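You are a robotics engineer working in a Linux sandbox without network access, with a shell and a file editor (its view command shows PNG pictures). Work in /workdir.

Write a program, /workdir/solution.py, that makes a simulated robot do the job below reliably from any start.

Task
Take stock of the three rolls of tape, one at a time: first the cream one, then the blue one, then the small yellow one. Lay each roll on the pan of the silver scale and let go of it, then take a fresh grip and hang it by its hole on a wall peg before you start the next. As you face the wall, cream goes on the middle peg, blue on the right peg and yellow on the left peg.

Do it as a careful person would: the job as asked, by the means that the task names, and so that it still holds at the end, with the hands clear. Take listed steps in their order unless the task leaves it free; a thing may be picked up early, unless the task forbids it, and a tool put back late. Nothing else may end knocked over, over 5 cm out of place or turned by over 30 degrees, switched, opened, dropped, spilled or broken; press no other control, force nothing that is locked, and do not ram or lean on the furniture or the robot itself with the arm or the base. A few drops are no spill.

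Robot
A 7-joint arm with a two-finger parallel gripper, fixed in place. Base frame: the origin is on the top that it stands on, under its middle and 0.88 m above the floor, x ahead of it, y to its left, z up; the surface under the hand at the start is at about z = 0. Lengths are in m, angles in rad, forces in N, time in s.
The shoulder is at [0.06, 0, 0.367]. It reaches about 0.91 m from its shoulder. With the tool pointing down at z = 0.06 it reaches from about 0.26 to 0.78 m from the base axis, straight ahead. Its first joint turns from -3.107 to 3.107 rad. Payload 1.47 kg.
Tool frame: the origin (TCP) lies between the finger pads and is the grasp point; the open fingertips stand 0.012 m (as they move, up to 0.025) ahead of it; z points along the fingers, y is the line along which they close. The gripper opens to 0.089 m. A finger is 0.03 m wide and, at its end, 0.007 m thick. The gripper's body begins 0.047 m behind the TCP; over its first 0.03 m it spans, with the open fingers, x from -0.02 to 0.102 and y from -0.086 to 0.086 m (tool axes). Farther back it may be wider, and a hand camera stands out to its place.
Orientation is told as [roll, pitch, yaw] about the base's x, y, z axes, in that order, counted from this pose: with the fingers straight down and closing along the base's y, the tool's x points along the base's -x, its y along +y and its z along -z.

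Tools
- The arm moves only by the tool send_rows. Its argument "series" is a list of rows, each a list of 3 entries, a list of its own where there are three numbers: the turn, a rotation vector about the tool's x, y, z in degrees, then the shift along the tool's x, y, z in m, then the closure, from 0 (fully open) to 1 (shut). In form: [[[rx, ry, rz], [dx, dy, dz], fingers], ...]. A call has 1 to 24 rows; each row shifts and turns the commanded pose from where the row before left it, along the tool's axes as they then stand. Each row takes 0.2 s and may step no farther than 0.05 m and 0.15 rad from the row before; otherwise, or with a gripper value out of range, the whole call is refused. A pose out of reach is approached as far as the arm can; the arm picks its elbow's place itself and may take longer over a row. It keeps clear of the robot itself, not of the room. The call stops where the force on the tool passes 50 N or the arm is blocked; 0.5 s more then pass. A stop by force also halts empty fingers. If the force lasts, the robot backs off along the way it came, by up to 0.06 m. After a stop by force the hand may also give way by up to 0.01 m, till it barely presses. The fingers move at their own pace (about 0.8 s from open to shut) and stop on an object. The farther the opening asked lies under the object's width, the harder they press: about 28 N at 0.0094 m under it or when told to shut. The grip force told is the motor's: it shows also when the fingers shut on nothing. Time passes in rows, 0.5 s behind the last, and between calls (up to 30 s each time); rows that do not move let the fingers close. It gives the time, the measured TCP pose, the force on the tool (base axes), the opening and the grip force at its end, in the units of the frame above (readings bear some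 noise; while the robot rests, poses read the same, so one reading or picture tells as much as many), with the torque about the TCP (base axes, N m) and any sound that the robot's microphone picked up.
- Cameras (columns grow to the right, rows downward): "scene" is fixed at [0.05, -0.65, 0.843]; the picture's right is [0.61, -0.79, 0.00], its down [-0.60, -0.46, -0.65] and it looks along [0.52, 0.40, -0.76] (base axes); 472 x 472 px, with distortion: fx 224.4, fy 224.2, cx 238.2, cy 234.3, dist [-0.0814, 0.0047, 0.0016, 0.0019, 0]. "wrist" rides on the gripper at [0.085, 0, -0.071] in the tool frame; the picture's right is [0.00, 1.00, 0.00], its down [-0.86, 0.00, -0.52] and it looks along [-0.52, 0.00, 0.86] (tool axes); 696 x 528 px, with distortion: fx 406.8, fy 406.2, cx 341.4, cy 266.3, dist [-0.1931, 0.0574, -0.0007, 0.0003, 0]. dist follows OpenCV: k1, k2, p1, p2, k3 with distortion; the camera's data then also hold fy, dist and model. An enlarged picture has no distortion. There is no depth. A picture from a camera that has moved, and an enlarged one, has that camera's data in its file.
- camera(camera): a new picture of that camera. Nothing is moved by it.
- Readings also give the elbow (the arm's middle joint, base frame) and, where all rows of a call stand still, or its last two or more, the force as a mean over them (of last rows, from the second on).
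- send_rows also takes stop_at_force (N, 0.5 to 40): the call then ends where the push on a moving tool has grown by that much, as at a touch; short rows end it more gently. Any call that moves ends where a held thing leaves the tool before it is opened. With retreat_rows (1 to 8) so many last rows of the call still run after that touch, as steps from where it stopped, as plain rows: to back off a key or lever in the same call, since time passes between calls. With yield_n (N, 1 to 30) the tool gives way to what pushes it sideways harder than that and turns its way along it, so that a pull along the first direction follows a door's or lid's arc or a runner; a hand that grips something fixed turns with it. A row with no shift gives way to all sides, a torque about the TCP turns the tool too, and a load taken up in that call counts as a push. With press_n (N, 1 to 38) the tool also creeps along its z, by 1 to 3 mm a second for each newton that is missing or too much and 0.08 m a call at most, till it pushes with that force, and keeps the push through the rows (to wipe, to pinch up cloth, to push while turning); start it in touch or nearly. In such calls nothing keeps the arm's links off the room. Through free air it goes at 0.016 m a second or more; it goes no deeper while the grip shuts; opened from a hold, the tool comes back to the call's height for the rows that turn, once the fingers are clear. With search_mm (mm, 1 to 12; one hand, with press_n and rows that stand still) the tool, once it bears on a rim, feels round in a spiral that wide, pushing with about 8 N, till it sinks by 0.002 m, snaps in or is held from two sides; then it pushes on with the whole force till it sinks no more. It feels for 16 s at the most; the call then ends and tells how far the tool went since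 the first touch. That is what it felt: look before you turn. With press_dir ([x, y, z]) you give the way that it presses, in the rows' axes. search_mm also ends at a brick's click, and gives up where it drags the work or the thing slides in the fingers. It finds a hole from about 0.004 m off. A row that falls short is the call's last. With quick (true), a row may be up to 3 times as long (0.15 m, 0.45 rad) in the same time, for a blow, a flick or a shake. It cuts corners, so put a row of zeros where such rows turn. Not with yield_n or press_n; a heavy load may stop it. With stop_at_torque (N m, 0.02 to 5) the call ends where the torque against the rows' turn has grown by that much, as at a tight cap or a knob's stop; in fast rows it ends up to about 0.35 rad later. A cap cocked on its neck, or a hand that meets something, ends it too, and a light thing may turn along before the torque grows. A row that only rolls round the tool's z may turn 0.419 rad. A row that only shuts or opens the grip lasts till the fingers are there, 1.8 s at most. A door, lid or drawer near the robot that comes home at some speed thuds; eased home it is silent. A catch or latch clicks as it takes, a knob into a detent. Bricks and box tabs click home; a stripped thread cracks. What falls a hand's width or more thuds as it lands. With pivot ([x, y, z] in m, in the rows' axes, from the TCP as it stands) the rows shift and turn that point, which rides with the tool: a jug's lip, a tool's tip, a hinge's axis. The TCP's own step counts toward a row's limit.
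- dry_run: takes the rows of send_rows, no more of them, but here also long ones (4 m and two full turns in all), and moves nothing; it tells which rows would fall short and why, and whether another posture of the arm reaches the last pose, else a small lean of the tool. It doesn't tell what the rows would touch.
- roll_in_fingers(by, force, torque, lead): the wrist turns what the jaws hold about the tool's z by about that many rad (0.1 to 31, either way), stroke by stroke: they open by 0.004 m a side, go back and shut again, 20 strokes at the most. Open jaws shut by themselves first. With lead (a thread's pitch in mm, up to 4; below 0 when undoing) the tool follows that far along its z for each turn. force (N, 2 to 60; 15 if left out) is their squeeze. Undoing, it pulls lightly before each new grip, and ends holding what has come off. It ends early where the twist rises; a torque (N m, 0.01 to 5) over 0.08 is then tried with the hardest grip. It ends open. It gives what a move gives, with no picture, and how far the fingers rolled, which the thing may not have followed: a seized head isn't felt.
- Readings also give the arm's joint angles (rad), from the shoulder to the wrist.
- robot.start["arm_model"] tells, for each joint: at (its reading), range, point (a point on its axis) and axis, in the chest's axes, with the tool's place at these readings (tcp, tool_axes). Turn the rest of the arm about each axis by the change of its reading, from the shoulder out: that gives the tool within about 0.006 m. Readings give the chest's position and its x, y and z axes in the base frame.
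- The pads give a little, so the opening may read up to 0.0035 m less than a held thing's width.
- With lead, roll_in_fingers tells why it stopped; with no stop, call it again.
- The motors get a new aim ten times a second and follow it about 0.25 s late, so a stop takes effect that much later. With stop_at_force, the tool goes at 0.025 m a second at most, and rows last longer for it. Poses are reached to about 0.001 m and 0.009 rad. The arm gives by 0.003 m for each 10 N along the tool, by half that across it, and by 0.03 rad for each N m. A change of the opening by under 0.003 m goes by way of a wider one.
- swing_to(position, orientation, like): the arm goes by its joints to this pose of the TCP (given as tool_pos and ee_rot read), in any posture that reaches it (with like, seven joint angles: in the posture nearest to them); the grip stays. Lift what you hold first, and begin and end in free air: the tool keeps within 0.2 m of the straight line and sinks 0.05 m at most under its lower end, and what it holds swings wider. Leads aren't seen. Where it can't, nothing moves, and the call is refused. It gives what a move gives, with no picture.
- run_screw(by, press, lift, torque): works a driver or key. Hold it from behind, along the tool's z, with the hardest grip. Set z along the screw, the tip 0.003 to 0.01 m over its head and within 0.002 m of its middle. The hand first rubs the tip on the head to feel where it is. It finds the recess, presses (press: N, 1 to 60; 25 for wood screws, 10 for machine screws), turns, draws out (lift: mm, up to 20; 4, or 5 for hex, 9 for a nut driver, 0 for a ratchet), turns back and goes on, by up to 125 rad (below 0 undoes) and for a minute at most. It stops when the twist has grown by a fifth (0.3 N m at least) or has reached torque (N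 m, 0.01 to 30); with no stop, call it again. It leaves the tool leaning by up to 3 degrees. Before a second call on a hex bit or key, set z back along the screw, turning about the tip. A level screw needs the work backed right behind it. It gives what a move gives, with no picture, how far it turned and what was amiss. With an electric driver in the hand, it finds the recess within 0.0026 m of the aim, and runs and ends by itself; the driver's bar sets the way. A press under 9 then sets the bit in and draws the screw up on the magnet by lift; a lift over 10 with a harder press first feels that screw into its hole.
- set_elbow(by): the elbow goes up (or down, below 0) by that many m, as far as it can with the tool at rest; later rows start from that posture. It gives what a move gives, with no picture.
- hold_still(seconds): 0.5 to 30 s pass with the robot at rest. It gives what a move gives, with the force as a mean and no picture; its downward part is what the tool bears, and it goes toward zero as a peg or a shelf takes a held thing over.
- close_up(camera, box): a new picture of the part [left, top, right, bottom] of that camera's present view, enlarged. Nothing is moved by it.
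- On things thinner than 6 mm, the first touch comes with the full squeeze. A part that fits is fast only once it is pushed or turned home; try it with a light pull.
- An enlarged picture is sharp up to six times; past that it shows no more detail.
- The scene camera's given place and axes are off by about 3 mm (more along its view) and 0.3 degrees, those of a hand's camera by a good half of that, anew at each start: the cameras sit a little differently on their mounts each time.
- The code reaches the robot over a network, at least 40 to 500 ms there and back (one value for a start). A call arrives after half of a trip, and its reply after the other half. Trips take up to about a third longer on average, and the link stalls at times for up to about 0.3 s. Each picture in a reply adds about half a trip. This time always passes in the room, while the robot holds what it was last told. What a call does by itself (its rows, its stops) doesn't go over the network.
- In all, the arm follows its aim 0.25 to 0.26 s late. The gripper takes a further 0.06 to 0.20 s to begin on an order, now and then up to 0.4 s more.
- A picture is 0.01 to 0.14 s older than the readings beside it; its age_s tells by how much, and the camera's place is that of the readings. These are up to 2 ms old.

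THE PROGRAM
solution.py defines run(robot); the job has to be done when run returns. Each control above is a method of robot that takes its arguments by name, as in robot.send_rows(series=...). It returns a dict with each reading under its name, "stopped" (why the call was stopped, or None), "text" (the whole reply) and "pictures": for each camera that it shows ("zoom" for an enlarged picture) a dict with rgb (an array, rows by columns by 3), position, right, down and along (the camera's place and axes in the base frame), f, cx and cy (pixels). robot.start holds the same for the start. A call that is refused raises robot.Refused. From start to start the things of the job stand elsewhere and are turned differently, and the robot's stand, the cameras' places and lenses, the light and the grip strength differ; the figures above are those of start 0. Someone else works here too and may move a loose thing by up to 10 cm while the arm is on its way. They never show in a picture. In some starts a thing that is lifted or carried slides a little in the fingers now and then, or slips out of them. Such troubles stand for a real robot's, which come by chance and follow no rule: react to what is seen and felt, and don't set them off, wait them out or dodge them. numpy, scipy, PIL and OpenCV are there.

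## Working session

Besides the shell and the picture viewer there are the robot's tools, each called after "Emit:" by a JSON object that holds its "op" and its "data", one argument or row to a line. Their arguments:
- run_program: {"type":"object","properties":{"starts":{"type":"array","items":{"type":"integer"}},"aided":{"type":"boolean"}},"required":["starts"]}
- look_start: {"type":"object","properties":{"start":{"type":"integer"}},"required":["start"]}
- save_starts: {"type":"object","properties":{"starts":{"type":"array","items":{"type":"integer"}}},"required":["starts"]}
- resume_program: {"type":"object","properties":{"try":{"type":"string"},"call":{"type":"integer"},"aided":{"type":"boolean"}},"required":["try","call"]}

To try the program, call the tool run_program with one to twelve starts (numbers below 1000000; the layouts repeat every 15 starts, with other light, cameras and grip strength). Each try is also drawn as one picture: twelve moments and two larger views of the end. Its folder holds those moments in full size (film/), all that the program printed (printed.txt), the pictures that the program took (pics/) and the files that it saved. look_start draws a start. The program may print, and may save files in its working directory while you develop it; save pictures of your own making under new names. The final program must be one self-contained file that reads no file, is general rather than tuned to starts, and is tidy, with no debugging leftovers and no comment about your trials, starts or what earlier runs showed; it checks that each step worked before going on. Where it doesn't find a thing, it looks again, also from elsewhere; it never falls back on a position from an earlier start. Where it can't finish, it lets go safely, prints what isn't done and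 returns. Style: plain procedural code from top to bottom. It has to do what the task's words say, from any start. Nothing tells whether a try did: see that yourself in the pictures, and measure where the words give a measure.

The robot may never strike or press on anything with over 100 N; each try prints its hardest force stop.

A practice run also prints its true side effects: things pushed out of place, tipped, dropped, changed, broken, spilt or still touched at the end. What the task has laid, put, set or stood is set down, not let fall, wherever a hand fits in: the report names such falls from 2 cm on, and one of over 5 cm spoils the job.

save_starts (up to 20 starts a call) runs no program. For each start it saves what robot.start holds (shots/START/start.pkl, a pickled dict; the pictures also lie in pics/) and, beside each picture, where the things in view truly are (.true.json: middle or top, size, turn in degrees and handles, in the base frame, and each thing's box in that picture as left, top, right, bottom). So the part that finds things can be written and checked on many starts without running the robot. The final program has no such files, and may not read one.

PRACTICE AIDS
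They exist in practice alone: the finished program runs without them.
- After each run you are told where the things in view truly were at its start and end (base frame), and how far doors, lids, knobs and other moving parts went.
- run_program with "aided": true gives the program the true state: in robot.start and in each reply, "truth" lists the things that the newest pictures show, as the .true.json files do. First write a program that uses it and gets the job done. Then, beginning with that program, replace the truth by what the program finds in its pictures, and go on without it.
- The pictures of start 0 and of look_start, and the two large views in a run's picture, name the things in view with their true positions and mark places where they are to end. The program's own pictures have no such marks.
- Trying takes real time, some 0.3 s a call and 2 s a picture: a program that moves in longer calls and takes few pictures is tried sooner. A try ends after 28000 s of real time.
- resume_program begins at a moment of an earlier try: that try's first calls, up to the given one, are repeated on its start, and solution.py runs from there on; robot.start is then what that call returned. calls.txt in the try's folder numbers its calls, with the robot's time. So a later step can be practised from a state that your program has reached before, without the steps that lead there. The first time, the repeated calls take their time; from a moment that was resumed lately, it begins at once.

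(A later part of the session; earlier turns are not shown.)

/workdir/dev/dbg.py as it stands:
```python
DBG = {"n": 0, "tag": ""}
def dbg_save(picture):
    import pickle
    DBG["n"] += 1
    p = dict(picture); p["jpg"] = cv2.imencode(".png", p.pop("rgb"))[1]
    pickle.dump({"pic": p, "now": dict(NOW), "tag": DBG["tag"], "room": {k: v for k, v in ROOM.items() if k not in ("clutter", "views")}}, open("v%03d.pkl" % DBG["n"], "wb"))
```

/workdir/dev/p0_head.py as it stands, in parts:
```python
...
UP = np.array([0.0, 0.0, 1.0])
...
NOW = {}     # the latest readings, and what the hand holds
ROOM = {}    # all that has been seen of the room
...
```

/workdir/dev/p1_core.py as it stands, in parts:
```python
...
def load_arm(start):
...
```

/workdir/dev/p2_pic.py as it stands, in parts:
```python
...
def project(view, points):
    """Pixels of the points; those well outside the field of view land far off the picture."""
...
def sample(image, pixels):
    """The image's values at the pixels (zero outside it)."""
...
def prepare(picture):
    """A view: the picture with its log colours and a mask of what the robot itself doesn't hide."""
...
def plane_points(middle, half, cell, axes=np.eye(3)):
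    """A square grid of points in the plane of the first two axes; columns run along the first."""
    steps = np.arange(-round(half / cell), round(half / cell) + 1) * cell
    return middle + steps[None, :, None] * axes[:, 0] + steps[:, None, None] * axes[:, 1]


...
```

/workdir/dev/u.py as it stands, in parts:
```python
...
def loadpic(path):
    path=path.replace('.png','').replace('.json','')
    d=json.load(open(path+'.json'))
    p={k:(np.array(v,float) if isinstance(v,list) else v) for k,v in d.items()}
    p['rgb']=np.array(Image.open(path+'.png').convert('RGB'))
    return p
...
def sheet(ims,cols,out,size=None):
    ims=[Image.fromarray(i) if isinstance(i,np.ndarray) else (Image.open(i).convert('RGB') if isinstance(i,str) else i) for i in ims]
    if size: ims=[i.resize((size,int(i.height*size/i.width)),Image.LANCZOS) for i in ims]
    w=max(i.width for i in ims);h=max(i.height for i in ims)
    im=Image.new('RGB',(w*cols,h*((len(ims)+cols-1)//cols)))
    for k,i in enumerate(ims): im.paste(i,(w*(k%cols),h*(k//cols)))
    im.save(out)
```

Emit:
{"op": "run_program", "data": {
  "starts": [0,5,8,13,25,49],
  "aided": true
}}

```text
start 0: the program ran to its end; ended at 50 s after 33 calls; force stops 0; side effects: none; picture: runs/007_start0/film.png
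truly, at the start (base frame, m): masking tape middle [0.188, -0.259, 0.013], turned 6.0 degrees; parts scale pan top [0.16, -0.443, 0.018], turned 0.0 degrees; middle wall peg top [0.53, -0.45, 0.443], turned -90.0 degrees; masking tape middle [0.128, -0.744, 0.013], turned -142.0 degrees; right wall peg top [0.53, -0.65, 0.443], turned -90.0 degrees; insulating tape middle [0.019, -0.202, 0.01], turned 47.0 degrees; left wall peg top [0.53, -0.25, 0.443], turned -90.0 degrees
truly, at the end (base frame, m): masking tape middle [0.188, -0.259, 0.013], turned 6.0 degrees; parts scale pan top [0.16, -0.443, 0.018], turned 0.0 degrees; masking tape middle [0.128, -0.744, 0.013], turned -142.0 degrees; right wall peg top [0.53, -0.65, 0.443], turned -90.0 degrees; insulating tape middle [0.019, -0.202, 0.01], turned 47.0 degrees; parts scale tare button middle [0.215, -0.547, 0.019], slid to -0.0 (shut 0.0, open 0.002); parts scale middle [0.16, -0.461, 0.009], turned 0.0 degrees
truly, parts that move: spray bottle trigger turns from 0 (shut) to 20 (open) degrees: -0 at the start, -0 to -0 on the way, -0 at the end; parts scale tare button slides from 0 (shut) to 2 (open) mm: -0 at the start, -0 to -0 on the way, -0 at the end
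-1.1 True [-1.082 -0.358  0.045  1.829 -0.304  1.815  2.471] 0.08178437899999996
0 True [-0.176 -0.393  0.204  1.862 -0.271  1.777  2.354] 0.31524168899999994
1.1 True [ 0.745 -0.295  0.272  1.747 -0.187  1.845  2.571] 0.602079219
True [-0.99999809 -0.00195329  0.        ] -0.586608746434494
-0.2 True [ 0.068 -0.946 -0.318  2.276 -0.792  1.066  2.358] 0.8514481989999999
0 True [ 0.086 -0.707 -0.805  2.004 -0.358  0.808  1.478] 0.936049509
0.2 True [-1.18   0.349 -0.307  1.093  0.935  1.422  0.408] 1.034571459
-0.12 True [-0.017 -0.728 -0.375  2.26  -0.293  0.897 -2.508] 1.1241735290000001
0.12 True [-0.574 -0.407 -0.332  2.059  0.627  1.147  0.827] 1.340111399
-0.25 True [-1.438 -0.471  0.264  2.203  0.126  1.705  2.672] 1.5745188890000001
-0.1 True [-1.037 -0.415  0.346  2.292 -0.333  1.129  0.948] 1.659802779
0.2 True [-1.187  0.34   0.059  1.494 -0.246  0.984  0.108] 1.9013512490000002

start 5: the program ran to its end; ended at 65 s after 40 calls; force stops 0; side effects: none; picture: runs/007_start5/film.png
truly, at the start (base frame, m): masking tape middle [0.379, 0.2, 0.013], turned 90.0 degrees; parts scale pan top [0.541, 0.16, 0.018], turned 90.0 degrees; middle wall peg top [0.45, 0.53, 0.443], turned 0.0 degrees; masking tape middle [0.686, 0.36, 0.013], turned 161.0 degrees; right wall peg top [0.65, 0.53, 0.443], turned 0.0 degrees; insulating tape middle [0.231, 0.248, 0.01], turned 86.0 degrees; left wall peg top [0.25, 0.53, 0.443], turned 0.0 degrees
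truly, at the end (base frame, m): masking tape middle [0.379, 0.2, 0.013], turned 90.0 degrees; parts scale pan top [0.541, 0.16, 0.018], turned 90.0 degrees; masking tape middle [0.686, 0.36, 0.013], turned 161.0 degrees; insulating tape middle [0.231, 0.248, 0.01], turned 86.0 degrees; parts scale tare button middle [0.645, 0.215, 0.019], slid to -0.0 (shut 0.0, open 0.002); parts scale middle [0.559, 0.16, 0.009], turned 90.0 degrees; red reject bin middle [0.459, 0.415, 0.05], turned 0.0 degrees
truly, parts that move: spray bottle trigger turns from 0 (shut) to 20 (open) degrees: -0 at the start, -0 to -0 on the way, -0 at the end; parts scale tare button slides from 0 (shut) to 2 (open) mm: -0 at the start, -0 to -0 on the way, -0 at the end
DBG   off plan 0.68
1.1 True [ 1.728 -0.988  0.73   2.227  0.251  1.417  1.136] 0.53207433
0 True [ 1.454 -1.232  0.072  2.545 -0.082  1.248  0.33 ] 0.9583809
-1.1 True [ 0.883 -1.325 -0.218  2.534 -0.442  1.353  0.344] 1.05081522
True [ 0.00158885 -0.99999874  0.        ] -0.5910441955095033
-0.2 True [ 0.958 -1.03   0.171  2.674 -0.328  0.349  1.496] 1.3466697
0 True [ 1.182 -0.609 -0.37   2.288  0.155  0.449  0.866] 1.42972095
0.2 True [ 0.606  0.087 -0.333  1.555  1.038  1.143 -0.073] 1.5255156900000002
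-0.12 True [ 1.162 -0.548  0.065  2.197  0.021  0.812 -2.571] 1.60775302
0.12 True [ 0.997 -0.564 -0.18   2.414  1.079  0.803 -0.166] 1.80615324
-0.25 True [ 0.494 -0.878 -0.311  2.581  0.311  1.562 -2.108] 1.9039562600000002
-0.1 True [ 0.684 -0.382 -0.012  2.215  0.173  1.183 -0.951] 1.98662865
0.2 True [ 0.541  0.274 -0.056  1.552 -0.038  1.018 -0.309] 2.09402479

start 8: the program ran to its end; ended at 48 s after 37 calls; force stops 0; side effects: none; picture: runs/007_start8/film.png
truly, at the start (base frame, m): masking tape middle [0.531, 0.065, 0.013], turned 2.0 degrees; parts scale pan top [0.298, -0.016, 0.018], turned -90.0 degrees; middle wall peg top [0.25, -0.48, 0.443], turned 180.0 degrees; masking tape middle [0.221, -0.272, 0.013], turned 176.0 degrees; right wall peg top [0.05, -0.48, 0.443], turned 180.0 degrees; insulating tape middle [0.657, 0.018, 0.01], turned 98.0 degrees; left wall peg top [0.45, -0.48, 0.443], turned 180.0 degrees
truly, at the end (base frame, m): masking tape middle [0.531, 0.065, 0.013], turned 2.0 degrees; parts scale pan top [0.298, -0.016, 0.018], turned -90.0 degrees; middle wall peg top [0.25, -0.48, 0.443], turned 180.0 degrees; masking tape middle [0.221, -0.272, 0.013], turned 176.0 degrees; right wall peg top [0.05, -0.48, 0.443], turned 180.0 degrees; insulating tape middle [0.657, 0.018, 0.01], turned 98.0 degrees; left wall peg top [0.45, -0.48, 0.443], turned 180.0 degrees
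truly, parts that move: parts scale tare button slides from 0 (shut) to 2 (open) mm: -0 at the start, -0 to -0 on the way, -0 at the end
-1.1 True [-2.176 -0.33   0.014  1.799 -0.29   1.834  2.538] 0.09677183
0 True [-1.841 -0.457  0.576  1.843 -0.105  1.758  2.229] 0.19224072999999997
1.1 True [-1.532 -0.967  0.826  1.855  0.358  1.815  1.609] 0.27416376
True [-0.00271761  0.99999631  0.        ] -0.5441791945028326
-0.2 True [-0.948 -0.442  0.33   1.857 -0.398  1.197 -1.203] 0.6693195
0 True [-0.922 -0.445  0.169  1.758 -0.447  1.531 -2.697] 0.74988216
DBG   off plan 0.10
DBG   off plan 0.11
DBG   off plan 0.11
0.2 True [-1.927 -0.993 -0.302  2.491  0.894  1.295 -2.375] 0.9984010600000001
-0.12 True [-1.061 -0.353  0.265  1.943 -0.548  1.272 -1.353] 1.2160807299999998
0.12 True [-1.775 -1.229  0.661  2.749  0.848  0.463  1.086] 1.4132330890000002
-0.25 True [-1.58  -0.904  0.857  2.332  0.949  1.288 -1.48 ] 1.4986053689999999
-0.1 True [-1.6   -0.668  0.44   2.393  0.658  1.323 -0.96 ] 1.5791926089999997
0.2 True [-1.866 -0.833 -0.126  2.498  0.215  1.494 -1.154] 1.7740641189999997

start 13: the program ran to its end; ended at 69 s after 40 calls; force stops 0; side effects: none; picture: runs/007_start13/film.png
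truly, at the start (base frame, m): masking tape middle [0.522, -0.015, 0.013], turned -96.0 degrees; parts scale pan top [0.298, 0.032, 0.018], turned -90.0 degrees; middle wall peg top [0.25, -0.53, 0.443], turned 180.0 degrees; masking tape middle [0.129, -0.181, 0.013], turned -20.0 degrees; insulating tape middle [0.694, 0.011, 0.01], turned 5.0 degrees; left wall peg top [0.45, -0.53, 0.443], turned 180.0 degrees
truly, at the end (base frame, m): masking tape middle [0.522, -0.015, 0.013], turned -96.0 degrees; parts scale pan top [0.298, 0.032, 0.018], turned -90.0 degrees; middle wall peg top [0.25, -0.53, 0.443], turned 180.0 degrees; masking tape middle [0.129, -0.181, 0.013], turned -20.0 degrees; right wall peg top [0.05, -0.53, 0.443], turned 180.0 degrees; insulating tape middle [0.694, 0.011, 0.01], turned 5.0 degrees; left wall peg top [0.45, -0.53, 0.443], turned 180.0 degrees
-1.1 True [-2.135 -0.82   0.663  2.04   0.086  1.599  1.593] 0.09118518999999997
0 True [-1.634 -1.051  0.801  1.88   0.412  1.82   1.494] 0.18415207000000006
DBG no way
DBG no way
1.1 True [ 0.045 -0.745  0.045  2.208  0.545  1.648 -1.862] 0.7841232600000001
True [-9.93376615e-04  9.99999507e-01  0.00000000e+00] -0.5946090530912996
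-0.2 True [-0.421 -0.326 -0.131  1.778 -0.62   1.223 -1.124] 1.05474654
0 True [-0.553 -0.443 -0.239  1.742 -0.48   1.428 -2.391] 1.1376999700000001
0.2 True [-1.583 -1.131  0.244  2.541 -0.183  0.742  1.78 ] 1.5145182400000001
-0.12 True [-1.752 -0.815  0.728  2.489 -0.391  0.445 -0.304] 1.6020235999999999
0.12 True [-1.689 -0.572  0.319  2.18   0.361  0.855  2.283] 1.8334363100000002
-0.25 True [-0.789 -0.433  0.255  2.334  0.347  0.906 -1.143] 2.0492744000000003
-0.1 True [-1.047 -0.44  -0.035  2.311  0.374  1.138 -0.777] 2.13300472
0.2 True [-1.682 -0.258 -0.265  2.086  0.255  1.63  -1.911] 2.26629446

start 25: the program ran to its end; ended at 39 s after 30 calls; force stops 0; side effects: none; picture: runs/007_start25/film.png
truly, at the start (base frame, m): masking tape middle [0.342, -0.108, 0.013], turned -57.0 degrees; parts scale pan top [0.46, -0.233, 0.018], turned 45.0 degrees; middle wall peg top [0.693, 0.056, 0.443], turned -45.0 degrees; masking tape middle [0.568, -0.46, 0.013], turned 8.0 degrees; right wall peg top [0.834, -0.085, 0.443], turned -45.0 degrees; insulating tape middle [0.183, -0.18, 0.01], turned -84.0 degrees; left wall peg top [0.552, 0.198, 0.443], turned -45.0 degrees
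truly, at the end (base frame, m): masking tape middle [0.342, -0.108, 0.013], turned -57.0 degrees; parts scale pan top [0.46, -0.233, 0.018], turned 45.0 degrees; masking tape middle [0.568, -0.46, 0.013], turned 8.0 degrees; right wall peg top [0.834, -0.085, 0.443], turned -45.0 degrees; insulating tape middle [0.183, -0.18, 0.01], turned -84.0 degrees; parts scale tare button middle [0.572, -0.268, 0.019], slid to -0.0 (shut 0.0, open 0.002); parts scale middle [0.472, -0.246, 0.009], turned 45.0 degrees; red reject bin middle [0.582, 0.005, 0.05], turned -45.0 degrees
truly, parts that move: spray bottle trigger turns from 0 (shut) to 20 (open) degrees: -0 at the start, -0 to -0 on the way, -0 at the end; parts scale tare button slides from 0 (shut) to 2 (open) mm: -0 at the start, -0 to -0 on the way, -0 at the end
-1.1 True [-1.051 -0.335 -0.239  1.787 -0.356  1.869  2.62 ] 0.08669289999999996
0 True [-0.188 -0.499  0.056  1.99  -0.396  1.73   2.196] 0.18337833000000003
1.1 True [ 0.265 -0.433  0.443  1.864 -0.175  1.751  2.257] 0.27171990999999995
True [-0.70895677 -0.70525194  0.        ] -0.5881149820569852
-0.2 True [ 0.063 -0.625  0.063  1.96   0.098  1.192  2.454] 0.5653910000000001
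0 True [-0.056 -0.351 -0.129  1.827  0.333  1.052  1.449] 0.6472031100000001
DBG   off plan 0.11
0.2 True [-0.353  0.171 -0.23   1.332  0.86   1.304  0.421] 0.7476610599999999
DBG   off plan 0.11
-0.12 True [ 0.552 -0.604 -0.028  2.187 -0.276  0.97  -2.702] 0.842987399
0.12 True [ 0.393 -0.639 -0.377  2.342  0.646  0.862  0.499] 1.100240199
-0.25 True [ 0.206 -0.724 -0.035  2.386 -0.143  1.66   2.546] 1.3208039089999999
-0.1 True [ 0.206 -0.403  0.077  2.285 -0.45   1.255  1.169] 1.405420169
0.2 True [-0.143  0.23  -0.169  1.644 -0.201  0.955  0.154] 1.6484415489999997

start 49: the program ran to its end; ended at 55 s after 32 calls; force stops 0; side effects: none; picture: runs/007_start49/film.png
truly, at the start (base frame, m): masking tape middle [0.415, 0.132, 0.013], turned -45.0 degrees; parts scale pan top [0.272, 0.046, 0.018], turned -45.0 degrees; middle wall peg top [0.552, -0.198, 0.443], turned -135.0 degrees; masking tape middle [0.144, -0.205, 0.013], turned 3.0 degrees; right wall peg top [0.41, -0.339, 0.443], turned -135.0 degrees; insulating tape middle [0.345, 0.31, 0.01], turned 140.0 degrees; left wall peg top [0.693, -0.056, 0.443], turned -135.0 degrees
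truly, at the end (base frame, m): masking tape middle [0.415, 0.132, 0.013], turned -45.0 degrees; parts scale pan top [0.272, 0.046, 0.018], turned -45.0 degrees; middle wall peg top [0.552, -0.198, 0.443], turned -135.0 degrees; masking tape middle [0.144, -0.205, 0.013], turned 3.0 degrees; right wall peg top [0.41, -0.339, 0.443], turned -135.0 degrees; insulating tape middle [0.345, 0.31, 0.01], turned 140.0 degrees; left wall peg top [0.693, -0.056, 0.443], turned -135.0 degrees; parts scale tare button middle [0.238, -0.066, 0.019], slid to -0.0 (shut 0.0, open 0.002); parts scale middle [0.259, 0.033, 0.009], turned -45.0 degrees; red reject bin middle [0.511, -0.076, 0.05], turned -135.0 degrees
truly, parts that move: parts scale tare button slides from 0 (shut) to 2 (open) mm: -0 at the start, -0 to -0 on the way, -0 at the end
-1.1 True [-1.826 -0.325  0.049  1.794 -0.279  1.838  2.531] 0.08590515000000004
0 True [-1.349 -0.433  0.515  1.843 -0.138  1.759  2.269] 0.17057
1.1 True [ 0.063 -0.585  0.358  2.039 -0.25   1.635  1.958] 0.41494039000000005
True [-0.70790767  0.70630498  0.        ] -0.5915182806571879
-0.2 True [ 0.168 -0.574  0.182  2.194 -0.862  0.979 -0.063] 0.6679558299999999
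0 True [ 0.243 -0.841 -0.243  2.133 -0.44   1.161 -1.665] 0.7510948100000001
0.2 True [ 0.244 -0.995 -0.463  1.981 -0.424  1.442 -2.574] 0.8307184599999999
-0.12 True [ 0.237 -0.274 -0.12   1.869 -0.695  1.37  -1.232] 0.9143803500000001
0.12 True [-0.138 -0.745 -0.082  2.393 -0.449  0.777  2.67 ] 1.17235765
-0.25 True [ 0.611 -0.405  0.157  2.381 -0.527  0.901  1.005] 1.26902536
-0.1 True [ 0.251 -0.426 -0.007  2.248 -0.199  1.208  1.077] 1.35491231
0.2 True [-0.187 -0.599 -0.073  2.349 -0.353  1.616  1.698] 1.43691251
```

```bash
cd /workdir/dev; cat >> u.py <<'EOF'
def dumps(run,tag=None):
    out=[]
    for f in sorted(glob.glob(run+'/v*.pkl')):
        d=pickle.load(open(f,'rb'));d['pic']['rgb']=cv2.imdecode(d['pic'].pop('jpg'),1);d['file']=f
        if tag is None or d['tag'] in tag: out.append(d)
    return out
EOF
ls ../runs/007_start0 | head -30 | tr '\n' ' '; python3 -c "
from u import *
ims=[]
for s in (0,5,8,13): ims+=[d['pic']['rgb'] for d in dumps(f'../runs/007_start{s}',['wall','peg'])]
sheet(ims,5,'/tmp/a.png',400)
"
```

```text
calls.txt film film.png pics printed.txt solution.py st.pkl v001.pkl v002.pkl v003.pkl v004.pkl v005.pkl v006.pkl v007.pkl v008.pkl v009.pkl v010.pkl v011.pkl v012.pkl 
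```

View /tmp/a.png

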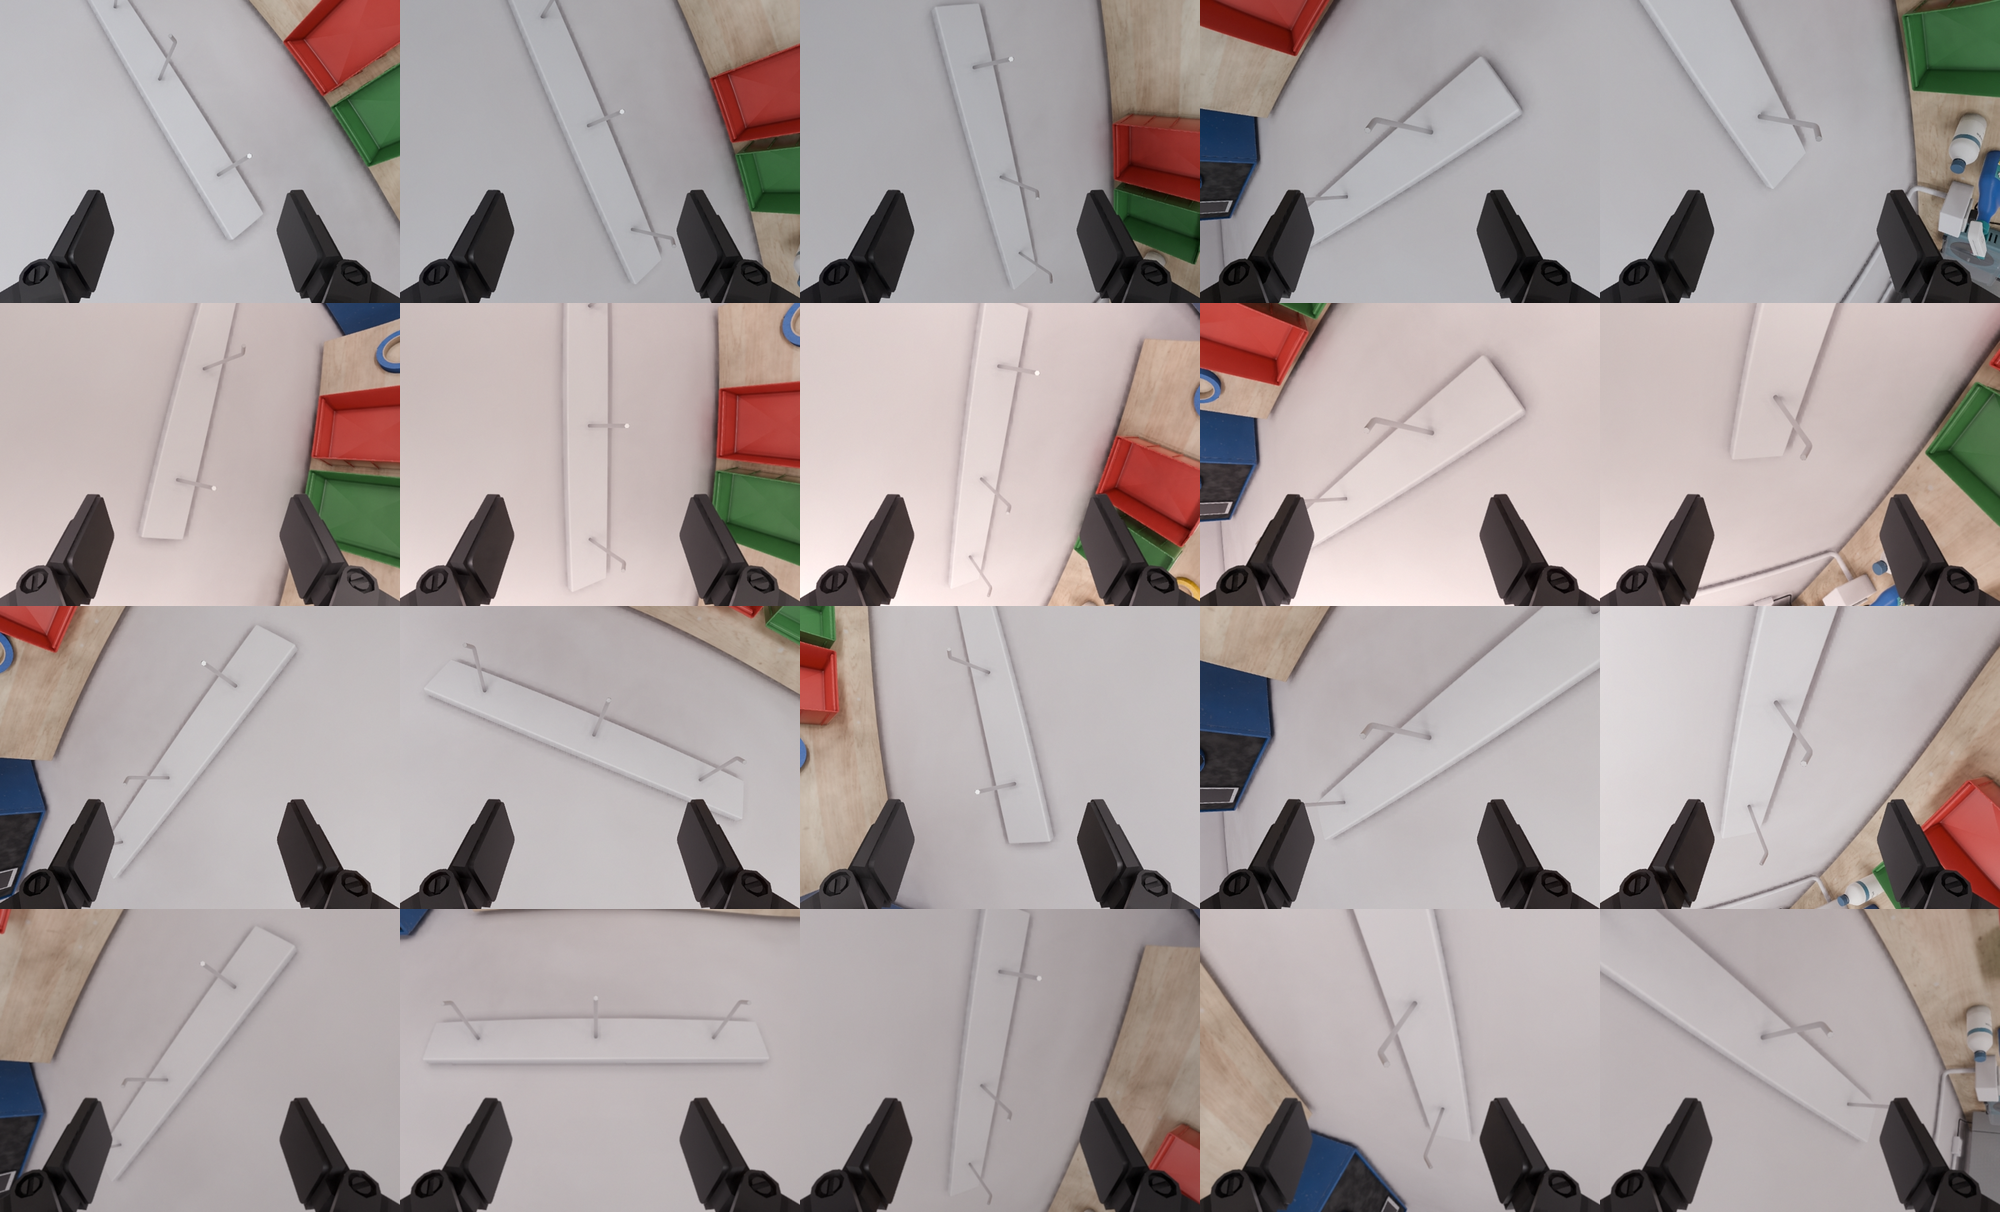

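```bash
cd /workdir/dev; cat > env.py <<'EOF'
from u import start,truth,sheet,dumps,loadpic
import pickle,glob,os,time
exec(''.join(open(f).read() for f in ['p0_head.py','dbg.py','p1_core.py','p2_pic.py','p3_see.py','p4_task.py'] if os.path.exists(f)))
np.set_printoptions(precision=4,suppress=True,linewidth=160)
def begin(run):
    ROOM.clear();ROOM['rolls']={};NOW.clear();load_arm(pickle.load(open(run+'/st.pkl','rb')))
    out=[]
    for d in dumps(run):
        NOW.update(d['now']);v=prepare(d['pic']);v['tag']=d['tag'];v['now']=d['now'];v['room']=d['room'];out.append(v)
    return out
def gridlines(im,step,col=(0,255,0)):
    im=im.copy();c=im.shape[0]//2
    for k in range(c%step,im.shape[0],step):
        im[k,::3]=col if k!=c else (255,0,0);im[::3,k]=col if k!=c else (255,0,0)
    return im
EOF
cat > t4.py <<'EOF'
from env import *
ims=[]
for s,pg,o in ((0,[.53,-.25,.44],[-1,0,0]),(13,[.25,-.53,.44],[0,1,0])):
    V=begin(f'../runs/007_start{s}')
    for v in V:
        if v['tag']=='peg':
            o=np.array(o,float);ax=np.c_[o,-UP,np.cross(o,-UP)]
            im=sample(v['rgb'],project(v,plane_points(np.array(pg),.075,.0003333,ax))).astype(float)
            im=np.clip((im-np.median(im))*3+150,0,255).astype(np.uint8)
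            ims.append(gridlines(im,30))
V=begin('../runs/007_start0')
ims.append(gridlines(sample(V[-2]['rgb'],project(V[-2],plane_points(np.array([.16,-.461,.018]),.1125,.0005))),20))
p=loadpic('../runs/004_start2/pics/015_wrist');p['axes']=np.array([p['right'],p['down'],p['along']])
ims.append(gridlines(sample(p['rgb'],project(p,plane_points(np.array([.448,-.23,.025]),.075,.0003333))),30))
p=loadpic('../runs/004_start2/pics/019_wrist');p['axes']=np.array([p['right'],p['down'],p['along']])
ims.append(gridlines(sample(p['rgb'],project(p,plane_points(np.array([.6,-.217,.019]),.0375,.0001667))),60))
V=begin('../runs/007_start5')
ims.append(gridlines(sample(V[-2]['rgb'],project(V[-2],plane_points(np.array([.459,.415,.1]),.15,.0006667))),15))
sheet(ims,4,'/tmp/a.png')
EOF
python3 t4.py
```

```text
(no output)
```

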